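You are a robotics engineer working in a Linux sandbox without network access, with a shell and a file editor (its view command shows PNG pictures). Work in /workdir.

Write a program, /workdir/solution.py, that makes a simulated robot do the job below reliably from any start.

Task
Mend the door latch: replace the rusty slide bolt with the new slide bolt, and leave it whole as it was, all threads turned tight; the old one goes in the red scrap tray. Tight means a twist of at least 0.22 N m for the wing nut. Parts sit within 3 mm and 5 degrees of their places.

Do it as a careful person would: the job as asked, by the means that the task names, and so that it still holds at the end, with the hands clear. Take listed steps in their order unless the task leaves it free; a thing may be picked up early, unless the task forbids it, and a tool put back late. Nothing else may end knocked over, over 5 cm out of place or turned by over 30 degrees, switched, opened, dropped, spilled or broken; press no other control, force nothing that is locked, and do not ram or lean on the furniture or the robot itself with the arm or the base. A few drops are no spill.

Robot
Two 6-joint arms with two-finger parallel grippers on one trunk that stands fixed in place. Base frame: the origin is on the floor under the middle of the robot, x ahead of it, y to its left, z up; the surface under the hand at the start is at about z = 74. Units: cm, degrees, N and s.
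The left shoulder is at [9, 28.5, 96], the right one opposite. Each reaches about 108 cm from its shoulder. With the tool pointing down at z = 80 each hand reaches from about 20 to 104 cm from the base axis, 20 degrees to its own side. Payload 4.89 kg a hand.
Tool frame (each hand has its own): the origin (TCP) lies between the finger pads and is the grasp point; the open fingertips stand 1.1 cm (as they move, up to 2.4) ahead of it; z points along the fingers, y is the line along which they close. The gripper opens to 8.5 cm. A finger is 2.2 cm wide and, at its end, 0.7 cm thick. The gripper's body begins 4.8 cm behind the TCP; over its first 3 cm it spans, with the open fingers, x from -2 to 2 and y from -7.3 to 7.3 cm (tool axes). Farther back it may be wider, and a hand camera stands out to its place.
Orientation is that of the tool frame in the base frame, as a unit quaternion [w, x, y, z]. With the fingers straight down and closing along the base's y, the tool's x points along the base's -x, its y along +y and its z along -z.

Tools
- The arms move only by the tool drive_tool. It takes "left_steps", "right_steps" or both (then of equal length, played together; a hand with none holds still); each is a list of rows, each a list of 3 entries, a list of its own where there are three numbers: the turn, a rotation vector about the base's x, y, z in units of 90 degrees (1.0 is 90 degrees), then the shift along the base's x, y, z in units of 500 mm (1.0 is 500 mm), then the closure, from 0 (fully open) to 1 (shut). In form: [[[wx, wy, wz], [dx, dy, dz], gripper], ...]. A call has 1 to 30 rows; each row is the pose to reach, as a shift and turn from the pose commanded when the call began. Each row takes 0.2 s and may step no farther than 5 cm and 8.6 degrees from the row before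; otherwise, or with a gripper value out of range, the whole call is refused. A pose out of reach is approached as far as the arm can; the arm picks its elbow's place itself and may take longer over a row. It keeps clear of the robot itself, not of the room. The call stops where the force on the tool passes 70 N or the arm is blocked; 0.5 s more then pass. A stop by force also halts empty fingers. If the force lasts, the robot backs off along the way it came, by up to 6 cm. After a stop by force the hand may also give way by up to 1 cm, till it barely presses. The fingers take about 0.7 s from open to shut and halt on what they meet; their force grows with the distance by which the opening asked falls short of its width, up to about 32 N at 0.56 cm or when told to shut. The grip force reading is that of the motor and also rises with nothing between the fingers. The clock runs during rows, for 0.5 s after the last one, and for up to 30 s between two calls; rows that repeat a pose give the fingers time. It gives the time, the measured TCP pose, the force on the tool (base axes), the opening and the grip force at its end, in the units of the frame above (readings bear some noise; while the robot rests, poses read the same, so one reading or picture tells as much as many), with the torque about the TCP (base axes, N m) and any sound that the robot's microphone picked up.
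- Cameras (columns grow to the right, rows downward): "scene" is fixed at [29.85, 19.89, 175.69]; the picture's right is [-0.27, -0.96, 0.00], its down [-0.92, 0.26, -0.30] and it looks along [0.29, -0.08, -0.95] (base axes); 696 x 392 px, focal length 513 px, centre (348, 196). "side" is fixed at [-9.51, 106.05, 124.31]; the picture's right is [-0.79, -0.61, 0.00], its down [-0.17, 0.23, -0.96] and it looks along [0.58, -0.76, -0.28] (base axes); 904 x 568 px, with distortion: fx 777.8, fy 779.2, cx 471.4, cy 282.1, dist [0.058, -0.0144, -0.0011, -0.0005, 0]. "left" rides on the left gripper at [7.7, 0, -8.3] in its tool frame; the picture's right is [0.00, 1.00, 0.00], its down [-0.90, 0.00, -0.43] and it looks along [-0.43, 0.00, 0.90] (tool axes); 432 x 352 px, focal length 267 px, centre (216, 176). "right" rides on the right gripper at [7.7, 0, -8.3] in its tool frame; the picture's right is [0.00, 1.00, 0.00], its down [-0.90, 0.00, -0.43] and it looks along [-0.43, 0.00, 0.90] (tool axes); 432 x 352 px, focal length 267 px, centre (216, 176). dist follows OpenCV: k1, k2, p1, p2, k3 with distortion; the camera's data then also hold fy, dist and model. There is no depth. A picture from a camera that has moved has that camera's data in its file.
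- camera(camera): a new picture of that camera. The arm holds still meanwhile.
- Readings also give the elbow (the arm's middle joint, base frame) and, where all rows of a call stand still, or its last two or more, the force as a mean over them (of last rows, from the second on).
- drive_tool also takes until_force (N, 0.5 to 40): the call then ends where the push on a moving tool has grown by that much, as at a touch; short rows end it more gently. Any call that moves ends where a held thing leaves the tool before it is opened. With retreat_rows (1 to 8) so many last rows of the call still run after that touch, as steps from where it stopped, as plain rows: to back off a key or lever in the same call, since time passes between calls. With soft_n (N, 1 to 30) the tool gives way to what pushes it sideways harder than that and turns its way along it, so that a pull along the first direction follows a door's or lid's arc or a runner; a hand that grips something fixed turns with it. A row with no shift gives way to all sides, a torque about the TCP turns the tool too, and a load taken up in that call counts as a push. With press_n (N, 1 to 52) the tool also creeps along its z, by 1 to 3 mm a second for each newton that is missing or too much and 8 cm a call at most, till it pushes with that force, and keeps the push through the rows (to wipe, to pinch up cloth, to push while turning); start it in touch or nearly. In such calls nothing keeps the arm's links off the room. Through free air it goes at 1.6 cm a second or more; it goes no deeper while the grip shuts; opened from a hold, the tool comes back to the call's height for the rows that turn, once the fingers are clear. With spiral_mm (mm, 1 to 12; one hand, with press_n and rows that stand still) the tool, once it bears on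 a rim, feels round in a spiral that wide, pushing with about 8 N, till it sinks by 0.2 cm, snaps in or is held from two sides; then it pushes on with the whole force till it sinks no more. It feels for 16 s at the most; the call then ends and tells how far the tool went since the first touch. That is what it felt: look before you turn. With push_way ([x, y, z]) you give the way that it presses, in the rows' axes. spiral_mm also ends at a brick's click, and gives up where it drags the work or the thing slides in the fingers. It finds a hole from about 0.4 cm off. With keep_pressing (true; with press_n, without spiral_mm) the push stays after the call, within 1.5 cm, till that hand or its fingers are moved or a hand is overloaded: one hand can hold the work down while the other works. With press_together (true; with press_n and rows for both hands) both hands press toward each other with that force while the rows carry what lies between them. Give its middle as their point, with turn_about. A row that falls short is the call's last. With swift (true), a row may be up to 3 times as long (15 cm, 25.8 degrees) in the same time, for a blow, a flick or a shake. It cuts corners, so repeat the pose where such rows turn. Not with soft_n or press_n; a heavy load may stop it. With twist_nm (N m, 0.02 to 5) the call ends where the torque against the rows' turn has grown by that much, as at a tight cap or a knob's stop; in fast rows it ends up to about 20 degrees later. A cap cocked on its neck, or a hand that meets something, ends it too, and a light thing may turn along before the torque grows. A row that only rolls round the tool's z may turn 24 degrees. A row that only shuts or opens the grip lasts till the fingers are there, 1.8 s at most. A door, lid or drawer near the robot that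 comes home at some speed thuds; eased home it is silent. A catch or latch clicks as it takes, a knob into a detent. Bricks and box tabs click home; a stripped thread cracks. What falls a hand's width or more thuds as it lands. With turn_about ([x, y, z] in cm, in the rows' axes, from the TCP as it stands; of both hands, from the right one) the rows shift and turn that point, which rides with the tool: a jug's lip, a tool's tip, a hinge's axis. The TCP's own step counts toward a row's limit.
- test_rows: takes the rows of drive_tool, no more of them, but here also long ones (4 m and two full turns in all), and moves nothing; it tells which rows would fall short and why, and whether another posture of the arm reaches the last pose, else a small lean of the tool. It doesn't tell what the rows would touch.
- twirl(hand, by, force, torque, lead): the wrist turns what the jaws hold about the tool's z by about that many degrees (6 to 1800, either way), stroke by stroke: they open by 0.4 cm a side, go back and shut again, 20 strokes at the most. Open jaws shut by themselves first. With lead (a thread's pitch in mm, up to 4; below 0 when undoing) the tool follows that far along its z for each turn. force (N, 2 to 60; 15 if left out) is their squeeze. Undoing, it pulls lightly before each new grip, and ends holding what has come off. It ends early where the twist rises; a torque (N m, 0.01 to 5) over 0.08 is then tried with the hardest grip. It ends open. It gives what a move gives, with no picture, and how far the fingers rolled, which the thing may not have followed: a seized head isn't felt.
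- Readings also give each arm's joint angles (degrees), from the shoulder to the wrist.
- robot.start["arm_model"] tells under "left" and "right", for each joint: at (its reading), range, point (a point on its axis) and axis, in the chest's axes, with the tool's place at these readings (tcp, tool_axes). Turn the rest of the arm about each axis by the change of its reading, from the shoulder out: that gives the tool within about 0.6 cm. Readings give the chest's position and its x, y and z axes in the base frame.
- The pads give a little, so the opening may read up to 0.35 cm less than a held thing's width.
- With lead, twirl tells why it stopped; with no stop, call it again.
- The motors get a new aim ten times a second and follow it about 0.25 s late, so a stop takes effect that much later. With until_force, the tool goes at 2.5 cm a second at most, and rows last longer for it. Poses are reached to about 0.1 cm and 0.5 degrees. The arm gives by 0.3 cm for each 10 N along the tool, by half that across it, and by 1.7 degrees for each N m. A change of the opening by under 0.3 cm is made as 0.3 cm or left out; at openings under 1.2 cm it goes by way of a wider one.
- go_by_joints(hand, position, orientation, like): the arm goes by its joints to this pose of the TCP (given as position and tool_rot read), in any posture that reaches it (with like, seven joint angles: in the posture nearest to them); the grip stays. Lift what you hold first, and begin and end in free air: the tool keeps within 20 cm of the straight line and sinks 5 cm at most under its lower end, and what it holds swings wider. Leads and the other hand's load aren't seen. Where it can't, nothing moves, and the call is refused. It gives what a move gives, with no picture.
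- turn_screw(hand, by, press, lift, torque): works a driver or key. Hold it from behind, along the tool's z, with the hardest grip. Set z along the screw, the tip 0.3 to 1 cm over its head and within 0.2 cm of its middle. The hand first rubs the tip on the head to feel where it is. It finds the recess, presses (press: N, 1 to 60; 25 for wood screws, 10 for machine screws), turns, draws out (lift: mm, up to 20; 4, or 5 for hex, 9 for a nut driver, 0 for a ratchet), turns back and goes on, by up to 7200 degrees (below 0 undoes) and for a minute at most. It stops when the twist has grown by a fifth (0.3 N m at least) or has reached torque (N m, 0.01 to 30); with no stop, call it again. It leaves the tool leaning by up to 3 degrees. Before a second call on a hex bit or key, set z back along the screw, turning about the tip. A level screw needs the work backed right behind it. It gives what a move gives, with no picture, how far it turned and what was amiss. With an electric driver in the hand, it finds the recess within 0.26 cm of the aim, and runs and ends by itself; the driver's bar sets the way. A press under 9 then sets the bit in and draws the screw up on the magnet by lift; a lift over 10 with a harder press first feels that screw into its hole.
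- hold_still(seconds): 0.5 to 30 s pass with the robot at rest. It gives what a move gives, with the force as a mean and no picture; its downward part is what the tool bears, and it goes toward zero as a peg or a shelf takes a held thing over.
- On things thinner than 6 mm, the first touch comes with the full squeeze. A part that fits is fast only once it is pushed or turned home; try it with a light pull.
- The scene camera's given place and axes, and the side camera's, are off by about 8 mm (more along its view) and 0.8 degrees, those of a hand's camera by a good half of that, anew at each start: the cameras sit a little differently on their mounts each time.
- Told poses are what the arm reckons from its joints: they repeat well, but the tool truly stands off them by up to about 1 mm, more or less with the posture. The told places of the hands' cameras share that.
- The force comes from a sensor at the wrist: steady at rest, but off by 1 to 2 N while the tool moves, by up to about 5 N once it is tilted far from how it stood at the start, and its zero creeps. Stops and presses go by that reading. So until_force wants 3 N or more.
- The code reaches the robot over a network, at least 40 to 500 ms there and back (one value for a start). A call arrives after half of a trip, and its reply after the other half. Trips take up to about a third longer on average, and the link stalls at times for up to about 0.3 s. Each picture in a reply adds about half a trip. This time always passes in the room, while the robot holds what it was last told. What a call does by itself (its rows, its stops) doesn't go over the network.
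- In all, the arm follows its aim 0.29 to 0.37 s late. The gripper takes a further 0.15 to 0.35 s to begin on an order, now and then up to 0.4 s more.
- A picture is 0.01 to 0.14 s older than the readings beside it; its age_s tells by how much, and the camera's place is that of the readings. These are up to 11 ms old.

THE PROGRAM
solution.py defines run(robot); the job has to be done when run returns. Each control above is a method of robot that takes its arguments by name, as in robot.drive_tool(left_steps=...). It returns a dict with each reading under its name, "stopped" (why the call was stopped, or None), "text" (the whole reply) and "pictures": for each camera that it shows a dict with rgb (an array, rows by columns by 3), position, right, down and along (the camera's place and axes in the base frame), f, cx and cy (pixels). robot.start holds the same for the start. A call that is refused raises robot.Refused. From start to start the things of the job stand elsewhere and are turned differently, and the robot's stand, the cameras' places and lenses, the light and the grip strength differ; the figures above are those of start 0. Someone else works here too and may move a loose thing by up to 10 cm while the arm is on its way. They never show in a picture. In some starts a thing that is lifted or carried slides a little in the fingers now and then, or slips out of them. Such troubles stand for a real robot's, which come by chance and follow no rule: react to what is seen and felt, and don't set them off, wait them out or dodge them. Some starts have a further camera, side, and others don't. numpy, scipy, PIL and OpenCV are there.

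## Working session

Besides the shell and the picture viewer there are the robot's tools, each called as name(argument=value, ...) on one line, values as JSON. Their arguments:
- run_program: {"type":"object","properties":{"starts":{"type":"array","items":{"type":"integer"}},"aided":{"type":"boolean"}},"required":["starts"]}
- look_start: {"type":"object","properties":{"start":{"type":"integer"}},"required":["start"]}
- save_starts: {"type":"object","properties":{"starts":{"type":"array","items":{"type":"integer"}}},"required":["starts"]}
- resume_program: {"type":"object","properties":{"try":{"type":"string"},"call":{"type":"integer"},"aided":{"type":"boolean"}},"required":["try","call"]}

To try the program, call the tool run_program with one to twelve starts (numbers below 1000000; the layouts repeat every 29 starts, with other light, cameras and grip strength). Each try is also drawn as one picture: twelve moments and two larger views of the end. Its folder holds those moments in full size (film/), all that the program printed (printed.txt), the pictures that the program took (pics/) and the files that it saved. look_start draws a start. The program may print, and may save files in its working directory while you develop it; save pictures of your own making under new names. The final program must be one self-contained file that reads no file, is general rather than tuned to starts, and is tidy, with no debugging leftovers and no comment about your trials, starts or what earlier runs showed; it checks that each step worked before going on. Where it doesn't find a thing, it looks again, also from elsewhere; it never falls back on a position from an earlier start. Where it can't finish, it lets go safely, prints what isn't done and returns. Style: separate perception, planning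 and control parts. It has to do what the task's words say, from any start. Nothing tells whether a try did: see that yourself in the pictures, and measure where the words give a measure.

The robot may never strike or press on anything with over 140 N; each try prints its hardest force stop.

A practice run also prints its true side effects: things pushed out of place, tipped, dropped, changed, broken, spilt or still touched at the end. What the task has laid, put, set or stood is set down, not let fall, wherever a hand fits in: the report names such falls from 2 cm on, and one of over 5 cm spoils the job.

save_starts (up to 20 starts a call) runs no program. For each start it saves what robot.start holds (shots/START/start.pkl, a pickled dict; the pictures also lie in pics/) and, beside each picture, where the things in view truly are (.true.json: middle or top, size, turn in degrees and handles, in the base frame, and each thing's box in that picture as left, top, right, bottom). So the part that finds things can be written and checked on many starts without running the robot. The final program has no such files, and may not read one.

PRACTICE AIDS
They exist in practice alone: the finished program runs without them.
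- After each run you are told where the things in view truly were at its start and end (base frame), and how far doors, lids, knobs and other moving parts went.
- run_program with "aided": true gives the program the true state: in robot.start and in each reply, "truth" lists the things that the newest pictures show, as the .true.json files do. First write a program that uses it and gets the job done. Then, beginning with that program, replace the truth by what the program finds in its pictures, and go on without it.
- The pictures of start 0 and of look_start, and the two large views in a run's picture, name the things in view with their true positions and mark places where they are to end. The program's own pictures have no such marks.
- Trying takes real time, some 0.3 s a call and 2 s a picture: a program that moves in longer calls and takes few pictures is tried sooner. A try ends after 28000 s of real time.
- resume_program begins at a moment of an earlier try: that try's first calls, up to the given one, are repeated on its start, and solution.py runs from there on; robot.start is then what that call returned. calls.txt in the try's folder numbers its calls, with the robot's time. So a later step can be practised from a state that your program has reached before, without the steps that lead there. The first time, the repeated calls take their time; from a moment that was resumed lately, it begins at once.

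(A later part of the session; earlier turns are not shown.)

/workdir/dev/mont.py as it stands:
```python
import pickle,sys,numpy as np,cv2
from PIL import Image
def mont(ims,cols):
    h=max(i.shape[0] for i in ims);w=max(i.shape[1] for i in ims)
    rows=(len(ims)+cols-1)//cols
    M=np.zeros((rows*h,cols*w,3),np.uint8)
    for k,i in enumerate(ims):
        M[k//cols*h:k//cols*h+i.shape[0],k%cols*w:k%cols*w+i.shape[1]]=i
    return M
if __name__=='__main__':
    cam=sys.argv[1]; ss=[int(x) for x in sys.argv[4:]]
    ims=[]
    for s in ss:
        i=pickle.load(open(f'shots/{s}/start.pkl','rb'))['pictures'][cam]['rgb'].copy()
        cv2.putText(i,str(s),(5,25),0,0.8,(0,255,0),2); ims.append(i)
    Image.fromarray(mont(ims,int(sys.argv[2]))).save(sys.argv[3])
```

```bash
cd /workdir; cat src/30_perception.py
```

```text
# ---------------------------------------------------------------------------
# Perception: from pictures to poses
# ---------------------------------------------------------------------------

DIRECTIONS = 12

# Hue range (degrees) and saturation range of each colour, after white balance.
COLOURS = {"yellow": (43, 62, 0.4, 1), "brass": (26, 44, 0.4, 1), "rust": (3, 24, 0.3, 0.75),
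           "red": (-15, 8, 0.4, 1), "grey": (-180, 180, 0, 0.25)}

# How far a fit may move a thing along (cm) and about (degrees) its own x, y and z.
FREE = (2, 2, 2, 20, 20, 20)
FLAT = (2, 2, 1e-4, 1e-4, 1e-4, 20)
MOUNT_PLAY = (0.5, 0.5, 0.7, 0.7, 0.7, 0.7)


class Mount:
    """How a camera truly sits, relative to the place that the robot tells."""

    def __init__(self):
        self.error = np.eye(4)


class View:
    """One picture, with the camera's place and the picture's edges and colours."""

    def __init__(self, picture, mount=None, hand=None, opening=None):
        self.rgb = np.asarray(picture["rgb"])[..., :3].astype(np.float32)
        self.mount = mount or Mount()
        self.focal, self.centre = picture["f"], np.array([picture["cx"], picture["cy"]]) - 0.5
        self.told = pose(*picture["position"])
        axes = np.column_stack([picture["right"], picture["down"], picture["along"]])
        self.told[:3, :3] = Rotation.from_matrix(axes).as_matrix()

        smooth = cv2.GaussianBlur(np.log(self.rgb + 30), (0, 0), 0.5)
        gx, gy = cv2.Scharr(smooth, -1, 1, 0) / 32, cv2.Scharr(smooth, -1, 0, 1) / 32
        products = np.dstack([(gx * gx).mean(2), (gx * gy).mean(2), (gy * gy).mean(2)])
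        self.tensor = cv2.GaussianBlur(products, (0, 0), 0.6)
        self.noise = max(np.sqrt(np.median(products[..., 0] + products[..., 2])), 0.003)

        self.free = np.zeros(self.rgb.shape[:2], np.uint8)
        self.free[3:-3, 3:-3] = 1
        if hand is not None:
            for solid in gripper_shape(opening).solids:
                cv2.fillConvexPoly(self.free, self.outline(transform(hand, solid.corners)), 0)
            self.free = cv2.erode(self.free, np.ones((5, 5), np.uint8))

    @property
    def frame(self):
        return self.told @ self.mount.error

    def project(self, points):
        local = transform(inverse(self.frame), points)
        return local[..., :2] / np.maximum(local[..., 2:], 0.1) * self.focal + self.centre

    def outline(self, points):
        return cv2.convexHull(np.rint(self.project(points)).astype(np.int32))

    def cells(self, pixels):
        """Row and column indices; pixels beyond the picture fall on its masked border."""
        height, width = self.free.shape
        index = np.rint(np.clip(pixels, 0, (width - 1, height - 1))).astype(int)
        return index[..., 1], index[..., 0]

    def tinted(self, colour):
        """A map that is 1 where the picture has that colour."""
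        rgb = cv2.GaussianBlur(self.rgb, (0, 0), 0.8) + 1
        brightest = rgb.max(2)
        neutral = (rgb.min(2) > 0.75 * brightest) & (brightest > 60) & (brightest < 240)
        if neutral.sum() > 500:
            rgb /= np.median(rgb[neutral] / brightest[neutral][:, None], axis=0)
        hue, saturation, _ = cv2.split(cv2.cvtColor(rgb, cv2.COLOR_RGB2HSV))
        hue = wrapped(hue)
        low, high, pale, full = COLOURS[colour]
        inside = (hue >= low) & (hue <= high) & (saturation >= pale) & (saturation <= full)
        return inside.astype(np.uint8) * self.free

    def quality(self, strength):
        return strength ** 2 / (strength ** 2 + (3 * self.noise) ** 2)

    def seen_edges(self, thing, place, others):
        """Edge points of a thing at that place that show: points, pixels, normals, weights."""
        shape, eye = thing.shape, self.frame[:3, 3]
        index = np.flatnonzero(shape.facing(transform(inverse(place), eye)))
        points = transform(place, shape.points[index])
        shown = self.free[self.cells(self.project(points))] > 0
        middle = transform(place, shape.middle)
        blockers = [(shape, place)] + [
            (other.shape, other.pose) for other in others
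            if np.linalg.norm(other.middle - middle) < other.shape.radius + shape.radius + 4]
        for blocker, at in blockers:
            local = inverse(at)
            shown[shown] = ~blocker.hides(transform(local, eye), transform(local, points[shown]))
        index, points = index[shown], points[shown]
        pixels = self.project(points)
        along = self.project(points + 0.01 * shape.tangents[index] @ place[:3, :3].T) - pixels
        length = np.linalg.norm(along, axis=1) + 1e-9
        scale = 0.01 * self.focal / np.linalg.norm(points - eye, axis=1)
        weights = shape.weights[index] * np.minimum(length / scale, 1)
        return points, pixels, along[:, ::-1] * (1, -1) / length[:, None], weights

    def nearest_edges(self, pixels, normals, reach):
        """For each pixel: the offset of the likeliest edge along its normal, and its quality."""
        if not len(pixels):
            return np.zeros(0), np.zeros(0)
        steps = np.arange(-reach - 0.5, reach + 0.51, 0.5)
        spots = (pixels[:, None] + steps[:, None] * normals[:, None]).astype(np.float32)
        xx, xy, yy = cv2.split(cv2.remap(self.tensor, spots, None, cv2.INTER_CUBIC))
        nx, ny = normals[:, :1], normals[:, 1:]
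        energy = np.maximum(xx * nx * nx + 2 * xy * nx * ny + yy * ny * ny, 0)
        across = np.sqrt(energy)
        strength = np.maximum(across - np.sqrt(np.maximum(xx + yy - energy, 0)), 0)[:, 1:-1]
        before, at, after = across[:, :-2], across[:, 1:-1], across[:, 2:]
        quality = self.quality(strength) * ((at >= before) & (at > after))
        merit = quality * strength ** 0.3 * np.exp(-0.5 * (steps[1:-1] / (0.6 * reach)) ** 2)
        best = np.arange(len(pixels)), merit.argmax(1)
        bend = np.minimum(before[best] - 2 * at[best] + after[best], -1e-9)
        fine = np.clip(0.25 * (before[best] - after[best]) / bend, -0.25, 0.25)
        return steps[1:-1][best[1]] + fine, quality[best]

    def direction_maps(self, spread, others):
        """Edge evidence for each direction in the picture, without the edges of known things."""
        xx, xy, yy = cv2.split(self.tensor)
        strength = np.sqrt(np.hypot(xx - yy, 2 * xy))
        strength = np.maximum(strength - cv2.GaussianBlur(strength, (0, 0), 4), 0)
        quality = self.quality(1.5 * strength) * self.free
        normal = np.degrees(np.arctan2(2 * xy, xx - yy)) / 2
        explained = np.zeros((DIRECTIONS, *quality.shape), np.uint8)
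        for other in others:
            rest = [thing for thing in others if thing is not other]
            _, pixels, normals, _ = self.seen_edges(other, other.pose, rest)
            for pixel, (nx, ny) in zip(pixels, normals):
                ends = np.rint([pixel - (-5 * ny, 5 * nx), pixel + (-5 * ny, 5 * nx)]).astype(int)
                for turn in (-1, 0, 1):
                    layer = explained[(direction_of(-ny, nx) + turn) % DIRECTIONS]
                    cv2.line(layer, *map(tuple, ends.tolist()), 1, 4)
        kernel = cv2.getStructuringElement(cv2.MORPH_ELLIPSE, (2 * spread + 1,) * 2)
        maps = []
        for k in range(DIRECTIONS):
            off = wrapped(normal + 90 - k * 180 / DIRECTIONS, 180)
            evidence = quality * np.exp(-(off / 20) ** 2) * (1 - 0.8 * explained[k])
            maps.append(cv2.dilate(evidence.astype(np.float32), kernel))
        return np.maximum(maps - 0.7 * np.mean(maps, axis=0), 0)


def direction_of(dx, dy):
    return np.rint(np.arctan2(dy, dx) * DIRECTIONS / np.pi).astype(int) % DIRECTIONS


def twist_pose(twist):
    return nudged(np.eye(4), twist[:3], twist[3:])


def fit(views, thing, start, others=(), play=FREE, reaches=(8, 5, 3, 2, 2), mount=None):
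    """Move a thing from a rough pose till its edges lie on those in the views.

    With a mount, that is corrected as well.  Returns the thing's pose.
    """
    spreads = np.array([play, MOUNT_PLAY if mount else (1e-6,) * 6], float)
    spreads[:, 3:] = np.radians(spreads[:, 3:])
    prior = 1 / spreads.ravel() ** 2
    pivot = pose(*thing.shape.middle)
    place, state = start, np.zeros(12)
    if mount:
        state[6:] = *mount.error[:3, 3], *Rotation.from_matrix(mount.error[:3, :3]).as_rotvec()
    for reach in reaches:
        rows, offsets, weights = [], [], []
        for view in views:
            points, pixels, normals, weight = view.seen_edges(thing, place, others)
            offset, quality = view.nearest_edges(pixels, normals, reach)
            local = transform(inverse(view.frame), points)
            depth = local[:, 2:]
            slope = np.c_[normals, -(normals * local[:, :2] / depth).sum(1)] * view.focal / depth
            to_thing = inverse(place @ pivot)
            own_slope = slope @ (to_thing @ view.frame)[:3, :3].T
            rows.append(np.c_[own_slope, np.cross(transform(to_thing, points), own_slope),
                              -slope, -np.cross(local, slope)])
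            offsets.append(offset)
            weights.append(weight * quality)
        rows, offsets, weights = np.vstack(rows), np.hstack(offsets), np.hstack(weights)
        step = np.zeros(12)
        for _ in range(5):
            trust = 0.25 * weights / (1 + ((offsets - rows @ step) / max(0.7, reach / 3)) ** 2)
            step = np.linalg.solve(rows.T @ (rows * trust[:, None]) + np.diag(prior),
                                   rows.T @ (trust * offsets) - prior * state)
        state += step
        place = place @ pivot @ twist_pose(step[:6]) @ inverse(pivot)
        if mount:
            mount.error = twist_pose(state[6:])
    return place


def support(views, thing, place, others=()):
    """The share of a thing's edges that the views show where that pose puts them."""
    found = expected = 0.0
    for view in views:
        _, pixels, normals, weights = view.seen_edges(thing, place, others)
        offsets, quality = view.nearest_edges(pixels, normals, 2)
        found += weights @ (quality * np.exp(-(offsets / 1.6) ** 2))
        expected += max(weights.sum(), 0.12 * thing.shape.weights.sum())
    return found / expected


def colour_share(views, thing, place):
    """The share of a thing's coloured points that have their colour in the views."""
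    hits = shown = 0
    for view in views:
        cells = view.cells(view.project(transform(place, thing.coloured_points)))
        hits += view.tinted(thing.colour)[cells].sum()
        shown += view.free[cells].sum()
    return hits / max(shown, 1)


def evidence_volume(views, thing, others, grid, levels):
    """Edge evidence for each level heading, and colour evidence last, at each level and cell."""
    cell = grid[1, 0, 0] - grid[0, 0, 0]
    total = np.zeros((DIRECTIONS + 1, len(levels), *grid.shape[:2]), np.float32)
    count = np.zeros(total.shape[1:], np.float32)
    for view in views:
        middle = grid + (0, 0, np.mean(levels))
        range_ = view.frame[2, 3] - np.mean(levels)
        maps = view.direction_maps(max(1, round(0.7 * cell * view.focal / range_)), others)
        tint = cv2.blur(view.tinted(thing.colour).astype(np.float32), (3, 3))
        pixels, directions = view.project(middle), []
        for angle in np.arange(DIRECTIONS) * np.pi / DIRECTIONS:
            along = view.project(middle + (0.1 * np.cos(angle), 0.1 * np.sin(angle), 0)) - pixels
            directions.append(direction_of(along[..., 0], along[..., 1]))
        for k, level in enumerate(levels):
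            rows, columns = view.cells(view.project(grid + (0, 0, level)))
            free = view.free[rows, columns]
            total[:-1, k] += maps[np.array(directions), rows, columns] * free
            total[-1, k] += tint[rows, columns]
            count[k] += free
    return np.rint(total * 100 / np.maximum(count, 1)).astype(np.uint16)


def search(views, thing, others, centre, radius, turns, heights, cell, keep=8):
    """Rough poses of a thing near a place, best first.

    Each of the turns is tried with the thing's lowest point at each of the
    heights (a range: lowest, highest), all over a square round the centre.
    """
    shape, rise = thing.shape, 0.5
    half, rim = int(radius / cell), int(shape.radius / cell) + 2
    axis = np.arange(-half - rim, half + rim + 1) * cell
    grid = np.stack(np.meshgrid(axis + centre[0], axis + centre[1], [0.0], indexing="ij"), -1)
    turned = [transform(turn, shape.corners - shape.middle)[:, 2] for turn in turns]
    layers = int((heights[1] - heights[0]) / rise) + 1
    levels = heights[0] + rise * np.arange(layers + int(max(map(np.ptp, turned)) / rise) + 1)
    volume = evidence_volume(views, thing, others, grid[:, :, 0], levels)

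    above = np.array([0.0, 0.0, 200.0])
    index = np.flatnonzero(shape.facing(above) & (np.abs(shape.tangents[:, 2]) < 0.5)
                           & ~shape.hides(above, shape.points))
    index = index[np.searchsorted(np.cumsum(shape.weights[index]),
                                  np.linspace(0, shape.weights[index].sum(), 72, False))]
    tinted = np.resize(thing.coloured_points, (24, 3))
    points = np.vstack([shape.points[index], tinted]) - shape.middle

    size, found = 2 * half + 1, []
    for turn, corner_heights in zip(turns, turned):
        offsets = transform(turn, points) - (0, 0, corner_heights.min())
        tangents = transform(turn, shape.tangents[index])
        channels = [*direction_of(tangents[:, 0], tangents[:, 1]), *[DIRECTIONS] * len(tinted)]
        cells = np.rint(offsets / (cell, cell, rise)).astype(int) + (rim, rim, 0)
        score = np.zeros((layers, size, size), np.uint16)
        for channel, (i, j, k) in zip(channels, cells.tolist()):
            score += volume[channel, k:k + layers, i:i + size, j:j + size]
        k, i, j = np.unravel_index(score.argmax(), score.shape)
        middle = *grid[i + rim, j + rim, 0, :2], levels[k] - corner_heights.min()
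        found.append((score.max(), pose(*middle) @ turn @ pose(*-shape.middle)))

    best = []
    for _, place in sorted(found, key=lambda entry: -int(entry[0])):
        if all(distance(place, other) > 1 or angle_between(place, other) > 12 for other in best):
            best.append(place)
            if len(best) == keep:
                break
    return best
```

```bash
cd /workdir; cat dev/off.py; cat dev/lib1.py; cat dev/aided1.py
```

```text
import sys,pickle,glob,time,json,numpy as np,cv2
from PIL import Image
sys.path.insert(0,'dev')
from mont import mont
for f in sorted(glob.glob('src/[0-3]*.py')): exec(compile(open(f).read(),f,'exec'))
np.set_printoptions(precision=2,suppress=True,linewidth=200)
def hand_of(st,side):
    q=st[side+'_tool_rot']; H=pose(*st[side+'_position']); H[:3,:3]=Rotation.from_quat([*q[1:],q[0]]).as_matrix()@np.diag([-1,1,-1]); return H
def load(f,mount=None):
    d=pickle.load(open(f,'rb')); side,p=list(d['pictures'].items())[0]
    if side=='scene': v=View(p)
    else: v=View(p,mount,hand_of(d['state'],side),d['state'][side+'_width']); v.hand=hand_of(d['state'],side)
    v.truth=d.get('truth'); v.name=f; return v
def true(v,name,shape):
    o=[]
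    for t in v.truth:
        if t['name']==name and 'centre' in t: o.append(pose(*t['centre'],t['yaw']+90)@pose(*-shape.middle))
    return o
def show(P): return '(%.2f %.2f %.2f y%.1f t%.1f)'%(*P[:3,3],yaw_of(P),tilt_of(P))
def draw(v,items=(),sc=1.5,mask=True,label=None):
    im=cv2.resize(v.rgb.astype(np.uint8),None,fx=sc,fy=sc,interpolation=cv2.INTER_CUBIC)
    if mask:
        m=cv2.resize(v.free,im.shape[1::-1],interpolation=0); cs,_=cv2.findContours(m,cv2.RETR_LIST,cv2.CHAIN_APPROX_NONE); cv2.drawContours(im,cs,-1,(255,0,255),1)
    for th,P in items:
        _,px,n,w=v.seen_edges(th,P,[])
        for a,b in zip(px,n):
            t=np.array([-b[1],b[0]])*1.5; cv2.line(im,tuple((((a-t+.5)*sc-.5)*16).astype(int)),tuple((((a+t+.5)*sc-.5)*16).astype(int)),(0,255,255),1,cv2.LINE_AA,4)
    cv2.putText(im,label or v.name.split('start')[-1][:-4],(5,18),0,0.55,(0,255,0),2)
    return im
def save(ims,cols,out='v/a.png'): Image.fromarray(mont(ims,cols)).save(out)
STARTS=[0,5,10,11,14,16,19,21,31,44]
def files(s,pat): return sorted(glob.glob(f'runs/010_start{s}/*{pat}*.pkl'))
def mounts(s):
    M=pickle.load(open('dev/mounts.pkl','rb')); o={}
    for side in 'lr': o[side]=Mount(); o[side].error=M[s,side][0]; o[side].latch=M[s,side][1]
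    return o
def ld(s,pat,i=0):
    f=files(s,pat)[i]; return load(f,mounts(s).get(f[-5]))
def err(P,T,sym=360):
    return '[%.2f %.2f %.2f y%.1f t%.1f]'%(*(P[:3,3]-T[:3,3]),wrapped(yaw_of(P)-yaw_of(T),sym),tilt_of(P))
import numpy as np, pickle, time
from scipy.spatial.transform import Rotation as Rot
np.set_printoptions(precision=2,suppress=True,linewidth=200)
DOWN=Rot.from_quat([0,1,0,0])
def rq(q): return Rot.from_quat([q[1],q[2],q[3],q[0]])
def down(yaw,tilt=0): return Rot.from_euler('z',yaw,degrees=True)*Rot.from_euler('y',tilt,degrees=True)*DOWN
class Arm:
    def __init__(s,robot,side,st,g=0.0):
        s.r=robot;s.side=side;s.st=st;s.g=g
        s.sync()
    def sync(s):
        s.cp=s.p; s.cyaw=s.yaw
    @property
    def p(s): return np.array(s.st['last'][s.side+'_position'],float)
    @property
    def R(s): return rq(s.st['last'][s.side+'_tool_rot'])
    @property
    def yaw(s): return (s.R*DOWN.inv()).as_euler('ZYX',degrees=True)[0]
    def rd(s,k): return s.st['last'][s.side+'_'+k]
    def call(s,name,**kw):
        r=getattr(s.r,name)(**kw); s.st['last']=r; return r
    def move(s,p=None,yaw=None,w=None,dz=0,step=3.0,ang=8.0,hold=0,**kw):
        if w is not None: s.g=float(np.clip(1-w/8.52,0,1))
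        p=(s.cp if p is None else np.array(p,float))+[0,0,dz]; yaw=s.cyaw if yaw is None else yaw
        while True:
            d=p-s.cp; a=yaw-s.cyaw
            n=max(1,int(np.ceil(max(np.linalg.norm(d)/step,abs(a)/ang))))
            m=min(n,30-hold)
            rows=[[[0,0,a*(i+1)/n/90],list(d*(i+1)/n/50),s.g] for i in range(m)]
            if m==n: rows+=[rows[-1]]*hold
            r=s.call('drive_tool',**{s.side+'_steps':rows},**kw)
            if r['stopped'] or 'press_n' in kw or 'soft_n' in kw:
                s.sync(); return r
            s.cp=s.cp+d*m/n; s.cyaw+=a*m/n
            if m==n: return r
    def show(s,tag=''):
        r=s.st['last']
        e=(s.R*DOWN.inv()).as_euler('ZYX',degrees=True)
        print(tag,'t',r['clock'],'p',s.p,'e',s.p-s.cp,'rot',e,'F',s.rd('ft_force'),'M',s.rd('moment'),'w',s.rd('width'),'gf',s.rd('grasp_force'),(r['stopped'] or '')[:70],extra(r))
def snap(robot,st,cam,name):
    r=robot.camera(camera=cam); r['state']={k:v for k,v in st['last'].items() if k!='pictures'}
    pickle.dump(r,open(name+'.pkl','wb')); return r
def extra(r):
    return ' | '.join(l for l in r['text'].split('\n') if not l.startswith(('left_','right_','chest','clock','left joints','right joints','stopped in')))
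def tr(r,name):
    return [(t['centre'],t['yaw'],t['tilt'],t['foot_top_z']) for t in r['truth'] if t['name']==name and 'centre' in t]
def G(w): return float(np.clip(1-w/8.52,0,1))
def play(A,steps,**kw):
    """steps: list of (dz,yaw_abs,width)"""
    rows=[[[0,0,(y-A.cyaw)/90],[0,0,dz/50],G(w)] for dz,y,w in steps]
    r=A.call('drive_tool',**{A.side+'_steps':rows},**kw)
    A.g=G(steps[-1][2])
    if r['stopped']: A.cp[2]=A.p[2]; A.cyaw=A.yaw
    else: A.cp=A.cp+[0,0,steps[-1][0]]; A.cyaw=steps[-1][1]
    return r
def roll(dz,a,b,w):
    n=int(np.ceil(abs(b-a)/23)); return [(dz,a+(b-a)*(i+1)/n,w) for i in range(n)]
def run(robot):
    t0=time.time()
    st={'last':robot.start}
    K={}
    cnt=[0]
    def shot(cam,name):
        cnt[0]+=1
        r=snap(robot,st,cam,'%02d_%s_%s'%(cnt[0],name,cam[0]))
        for t in r['truth']:
            if 'centre' in t and t['name']!='wing nut': K[t['name']]=t
        return r
    def nutnear(r,p):
        ts=[t for t in r['truth'] if t['name']=='wing nut']
        return min(ts,key=lambda t:np.hypot(t['centre'][0]-p[0],t['centre'][1]-p[1])) if ts else None
    L=Arm(robot,'left',st);R=Arm(robot,'right',st)
    def park(A):
        if A.cp[2]<92: A.move([A.cp[0],A.cp[1],92],step=4.5)
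        A.move([42,50 if A.side=='left' else -50,104],0,w=8.52,step=4.5)
    park(L);park(R)
    shot('scene','park');shot('left','park');shot('right','park')
    c=np.array(K['latch cover']['centre']); old=np.array(K['rusty slide bolt']['centre'])
    M=L if c[1]>=0 else R; O=R if M is L else L
    for A in (O,M):
        A.move([c[0],c[1],96],0,step=4.5); A.show('high'); shot(A.side,'high')
        for yaw in (90,-90,0):
            A.move([c[0],c[1],86],yaw,step=4); A.show('cal'); shot(A.side,'cal')
        if A is O: park(A)
    nb=K['new slide bolt']; a=np.radians(nb['yaw']); u=np.array([np.cos(a),np.sin(a)])
    used=[]
    def spot(r):
        best=None
        for dx in np.arange(-11-r,-32,-1.):
            for dy in np.arange(-26,20,1.):
                p=c[:2]+[dx,dy]; q=p-nb['centre'][:2]; d=np.linalg.norm(q-u*np.clip(q@u,-10,10))
                if d<r+5 or any(np.linalg.norm(p-o)<r+ro+3 for o,ro in used): continue
                if dy-r<-18 and dx+r>-14: continue
                k=np.hypot(dx,dy)
                if best is None or k<best[0]: best=(k,p)
        used.append((best[1],r)); return best[1]
    ps=[spot(3),spot(3)]; pc=spot(8)
    print('spots',ps,pc)
    studs=[c[:2]+[-4.4,0],c[:2]+[4.4,0]]
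    def setdown(A,z,tag):
        A.move([A.cp[0],A.cp[1],z+0.6]); A.move(dz=-1.2,step=0.15,until_force=3); A.show(tag)
    for s,p in zip(studs,ps):
        M.move([*s,84],-90,w=3.0); shot(M.side,'overnut')
        M.move([*s,80.4]); 
        for k in range(18):
            z0=0.0 if k==0 else -0.25
            steps=[] if k==0 else [(z0,90,0),(z0,90,4.8),(z0+0.0625,90,4.8)]+roll(z0+0.0625,90,-90,4.8)
            z=0 if k==0 else z0+0.0625
            steps+=[(z,-90,0)]+roll(z,-90,90,0)+[(z+0.25,90,0)]*3
            play(M,steps); M.show('undo%d'%k)
            if k in (0,6): print(tr(shot(M.side,'undo'),'wing nut'))
            if M.rd('ft_force')[2]>-2 and M.p[2]-M.cp[2]>-0.1: break
        r=shot(M.side,'nutfree'); print(tr(r,'wing nut'),tr(r,'rusty slide bolt'))
        M.move([*s,85]); r=shot(M.side,'nutup')
        M.move([*p,85]); M.move([*p,78.5]); r=shot(M.side,'nutlow'); print(tr(r,'wing nut'))
        setdown(M,76.7,'nutdown'); M.move(w=3.0); M.move([*p,81]);r=shot(M.side,'nutlaid'); print(tr(r,'wing nut')); M.move([*p,85])
    # cover
    k=c[:2]+[0,-3.7]
    M.move([*c[:2],86],0,w=4.4); shot(M.side,'nonuts')
    M.move([*k,84]); M.move([*k,80.3]); M.move(w=0,hold=2); M.show('covergrip'); shot(M.side,'covergrip')
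    M.move(dz=4.5,step=0.5,hold=3); M.show('coverup'); r=shot(M.side,'coverup'); print(tr(r,'latch cover'),tr(r,'rusty slide bolt'))
    M.move([pc[0],pc[1]-3.7,M.cp[2]],step=2); r=shot(M.side,'covercarry'); print(tr(r,'latch cover'))
    setdown(M,76.9,'coverdown'); M.move(w=4.4); M.move([*pc,84]); r=shot(M.side,'coverlaid'); print(tr(r,'latch cover'))
    if M is L: park(L)
    # old bolt
    R.move([*c[:2],88],0,w=8.52,step=4.5); shot('right','nocover')
    R.move([*c[:2],86],-90); r=shot('right','nocover'); print(tr(r,'rusty slide bolt'))
    lug=old[:2]+[0,1.2]
    R.move([*lug,84],w=2.5); R.move([*lug,81.0]); R.move(w=0,hold=2); R.show('oldgrip'); shot('right','oldgrip')
    R.move(dz=4,step=0.7,hold=3); R.show('oldup'); r=shot('right','oldup'); print(tr(r,'rusty slide bolt'))
    tray=np.array(K['red scrap tray']['centre'])
    R.move([tray[0]-1.2,tray[1],85],0,step=2.5); r=shot('right','oldcarry'); print(tr(r,'rusty slide bolt'))
    setdown(R,78.8,'olddown'); R.move(w=2.5); R.move([tray[0],tray[1],92],w=2.5); r=shot('right','oldlaid'); print(tr(r,'rusty slide bolt'))
    park(R)
    L.move([*c[:2],88],0,w=8.52,step=4.5); shot('left','empty')
    L.move([c[0]-3,c[1],84],0); shot('left','empty')
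    L.move([*c[:2],84],90); shot('left','empty')
    L.move([*c[:2],84],-90); shot('left','empty')
    L.move([*c[:2],92],0)
    # new bolt
    nb=K['new slide bolt']
    L.move([*nb['centre'][:2],100],0,step=4.5); shot('left','newhigh'); nb=K['new slide bolt']
    for it in range(3):
        yaw=(nb['yaw']+90)%180-90; flip=abs((nb['yaw']-yaw+180)%360-180)>90
        a=np.radians(nb['yaw']); u=np.array([np.cos(a),np.sin(a)]); p=np.array(nb['centre'][:2])-1.2*u
        L.move([*p,86],yaw); shot('left','newlow')
        if K['new slide bolt']['centre']==nb['centre']: break
        print('MOVED',nb,K['new slide bolt']); nb=K['new slide bolt']
    L.move([*p,81],w=2.5); shot('left','newpre'); print(K['new slide bolt'],nb)
    L.move([*p,78.4]); L.move(w=0,hold=2); L.show('newgrip'); shot('left','newgrip')
    L.move([*p,85],step=1.5,hold=3); L.show('newup'); r=shot('left','newup'); print(tr(r,'new slide bolt'))
    L.move([*lug,85],90 if flip else -90,step=2.5); r=shot('left','newcarry'); print(tr(r,'new slide bolt'))
    L.move([*lug,82.5]); r=shot('left','newover'); print(tr(r,'new slide bolt'))
    L.move([*lug,80.5],step=0.15,until_force=3); L.show('newdown'); r=shot('left','newdown'); print(tr(r,'new slide bolt'))
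    L.move(w=2.5); L.move([*c[:2],86]); L.move(yaw=0,w=8.52); r=shot('left','newin'); print(tr(r,'new slide bolt'))
    if M is R: park(L)
    # cover back
    M.move([*pc,86],0,w=8.52,step=4.5); r=shot(M.side,'coverfind'); cv=K['latch cover']; print(cv)
    yaw=cv['yaw']+90; a=np.radians(cv['yaw']); p=np.array(cv['centre'][:2])+3.7*np.array([np.cos(a),np.sin(a)])
    M.move([*p,81],yaw,w=4.4); M.move([*p,76.9]); M.move(w=0,hold=2); M.show('covergrip'); shot(M.side,'covergrip')
    M.move([*p,84.8],step=1.5); M.move([*k,84.8],0,step=2); r=shot(M.side,'coverover'); print(tr(r,'latch cover'))
    M.move([*k,82.3],step=0.3,until_force=3); M.show('covermid'); r=shot(M.side,'covermid'); print(tr(r,'latch cover'))
    M.move([*k,79.8],step=0.15,until_force=3); M.show('coverdown'); r=shot(M.side,'coverdown'); print(tr(r,'latch cover'))
    M.move(w=4.4); M.move([*c[:2],86]); M.move(w=8.52); r=shot(M.side,'coveron'); print(tr(r,'latch cover'),tr(r,'new slide bolt'))
    for s,p in zip(studs,ps):
        M.move([*p,85],90,w=3.0); M.move([*p,81]); r=shot(M.side,'nutfind'); t=nutnear(r,p); print(t)
        p=t['centre'][:2]; yaw=t['yaw']%180
        M.move([*p,76.7],yaw); M.move(w=0,hold=1); M.show('nutgrip'); shot(M.side,'nutgrip')
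        M.move([*p,85]); M.move([*s,85],90); M.move([*s,82.6]); r=shot(M.side,'nutover'); print(tr(r,'wing nut'))
        M.move([*s,80.6],step=0.15,until_force=3); M.show('nuttouch'); r=shot(M.side,'nuttouch'); print(tr(r,'wing nut'))
        M.cp[:2]=M.cp[:2]
        play(M,[(-0.15,90,0)]*2+roll(-0.15,90,-90,0)+[(0.2,-90,0)]*3); M.show('start')
        z0=-0.2
        for k2 in range(18):
            z=z0-0.0625
            play(M,[(z0,-90,0),(z0,-90,4.8),(z,-90,4.8)]+roll(z,-90,90,4.8)+[(z,90,0)]+roll(z,90,-90,0),twist_nm=0.2); M.show('do%d'%k2); z0=0
            if st['last']['stopped']: break
        for k2 in range(14):
            M.move(yaw=M.cyaw-4,ang=2,hold=3); M.show('tight')
            if M.rd('moment')[2]>0.45: break
        for i in range(2): M.call('hold_still',seconds=0.5); M.show('still')
        r=shot(M.side,'tight'); print(tr(r,'wing nut'),tr(r,'new slide bolt'))
        M.move(w=3.0); M.move([*s,85])
    M.move([*c[:2],86],0,w=8.52); shot(M.side,'end'); park(M); shot('scene','end')
    print('real',time.time()-t0)
```

```bash
cd /workdir; ls runs/010_start0 runs/010_start10 | head -150; cat dev/pk.py; cat shots/0/pics/000_scene.true.json | head -80
```

```text
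runs/010_start0:
01_park_s.pkl
02_park_l.pkl
03_park_r.pkl
04_high_r.pkl
05_cal_r.pkl
06_cal_r.pkl
07_cal_r.pkl
08_high_l.pkl
09_cal_l.pkl
10_cal_l.pkl
11_cal_l.pkl
12_overnut_l.pkl
13_undo_l.pkl
14_undo_l.pkl
15_nutfree_l.pkl
16_nutup_l.pkl
17_nutlow_l.pkl
18_nutlaid_l.pkl
19_overnut_l.pkl
20_undo_l.pkl
21_undo_l.pkl
22_nutfree_l.pkl
23_nutup_l.pkl
24_nutlow_l.pkl
25_nutlaid_l.pkl
26_nonuts_l.pkl
27_covergrip_l.pkl
28_coverup_l.pkl
29_covercarry_l.pkl
30_coverlaid_l.pkl
31_nocover_r.pkl
32_nocover_r.pkl
33_oldgrip_r.pkl
34_oldup_r.pkl
35_oldcarry_r.pkl
36_oldlaid_r.pkl
37_empty_l.pkl
38_empty_l.pkl
39_empty_l.pkl
40_empty_l.pkl
41_newhigh_l.pkl
42_newlow_l.pkl
43_newpre_l.pkl
44_newgrip_l.pkl
45_newup_l.pkl
46_newcarry_l.pkl
47_newover_l.pkl
48_newdown_l.pkl
49_newin_l.pkl
50_coverfind_l.pkl
51_covergrip_l.pkl
52_coverover_l.pkl
53_covermid_l.pkl
54_coverdown_l.pkl
55_coveron_l.pkl
56_nutfind_l.pkl
57_nutgrip_l.pkl
58_nutover_l.pkl
59_nuttouch_l.pkl
60_tight_l.pkl
61_nutfind_l.pkl
62_nutgrip_l.pkl
63_nutover_l.pkl
64_nuttouch_l.pkl
65_tight_l.pkl
66_end_l.pkl
67_end_s.pkl
calls.txt
film
film.png
pics
printed.txt
solution.py

runs/010_start10:
01_park_s.pkl
02_park_l.pkl
03_park_r.pkl
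04_high_l.pkl
05_cal_l.pkl
06_cal_l.pkl
07_cal_l.pkl
08_high_r.pkl
09_cal_r.pkl
10_cal_r.pkl
11_cal_r.pkl
12_overnut_r.pkl
13_undo_r.pkl
14_undo_r.pkl
15_nutfree_r.pkl
16_nutup_r.pkl
17_nutlow_r.pkl
18_nutlaid_r.pkl
19_overnut_r.pkl
20_undo_r.pkl
21_undo_r.pkl
22_nutfree_r.pkl
23_nutup_r.pkl
24_nutlow_r.pkl
25_nutlaid_r.pkl
26_nonuts_r.pkl
27_covergrip_r.pkl
28_coverup_r.pkl
29_covercarry_r.pkl
30_coverlaid_r.pkl
31_nocover_r.pkl
32_nocover_r.pkl
33_oldgrip_r.pkl
34_oldup_r.pkl
35_oldcarry_r.pkl
36_oldlaid_r.pkl
37_empty_l.pkl
38_empty_l.pkl
39_empty_l.pkl
40_empty_l.pkl
41_newhigh_l.pkl
42_newlow_l.pkl
43_newpre_l.pkl
44_newgrip_l.pkl
45_newup_l.pkl
46_newcarry_l.pkl
47_newover_l.pkl
48_newdown_l.pkl
49_newin_l.pkl
50_coverfind_r.pkl
51_covergrip_r.pkl
52_coverover_r.pkl
53_covermid_r.pkl
54_coverdown_r.pkl
55_coveron_r.pkl
56_nutfind_r.pkl
57_nutgrip_r.pkl
58_nutover_r.pkl
59_nuttouch_r.pkl
60_tight_r.pkl
61_nutfind_r.pkl
62_nutgrip_r.pkl
63_nutover_r.pkl
64_nuttouch_r.pkl
65_tight_r.pkl
66_end_r.pkl
67_end_s.pkl
calls.txt
film
film.png
pics
printed.txt
solution.py
import pickle,sys,numpy as np,cv2
from PIL import Image
sys.path.insert(0,'dev')
from mont import mont
# usage: pk.py out cols scale files...
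ims=[]
for f in sys.argv[4:]:
    if f.endswith('.pkl'):
        d=pickle.load(open(f,'rb')); i=(list(d['pictures'].values())[0] if 'pictures' in d else d)['rgb']
    else: i=np.array(Image.open(f).convert('RGB'))
    sc=float(sys.argv[3]); i=cv2.resize(i,None,fx=sc,fy=sc,interpolation=cv2.INTER_CUBIC)
    cv2.putText(i,f.split('/')[-1][:-4],(5,20),0,0.6,(0,255,0),2); ims.append(i)
Image.fromarray(mont(ims,int(sys.argv[2]))).save(sys.argv[1])
{"time_s": 0.0, "things": [{"name": "new slide bolt", "centre": [57.8, 30.5, 76.0], "size": [19.5, 3.2, 4.0], "yaw": -159.0, "tilt": 0, "foot_top_z": [74.0, 78.0], "box": [230, 195, 297, 282]}, {"name": "latch cover", "centre": [69.5, 10.0, 78.7], "size": [12.0, 12.0, 2.7], "yaw": -90.0, "tilt": 0, "foot_top_z": [77.4, 80.1], "box": [312, 125, 384, 192]}, {"name": "wing nut", "centre": [65.1, 10.0, 78.8], "size": [4.2, 1.7, 2.2], "yaw": -90.0, "tilt": 0, "foot_top_z": [77.7, 79.8], "box": [343, 170, 363, 180]}, {"name": "wing nut", "centre": [73.9, 10.0, 78.8], "size": [4.2, 1.7, 2.2], "yaw": -90.0, "tilt": 0, "foot_top_z": [77.7, 79.8], "box": [332, 131, 352, 142]}, {"name": "rusty slide bolt", "centre": [69.5, 10.8, 78.6], "size": [19.5, 3.2, 4.0], "yaw": -90.0, "tilt": 0, "foot_top_z": [76.6, 80.6], "box": [295, 142, 391, 179]}, {"name": "red scrap tray", "top": [70.5, -17.5, 74.4], "size": [13.8, 24.8], "yaw": -90.0}, {"name": "red scrap tray", "centre": [70.5, -17.5, 75.5], "size": [15.0, 26.0, 3.0], "yaw": -90.0, "tilt": 0, "foot_top_z": [74.0, 77.0], "box": [419, 66, 526, 189]}]}
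```

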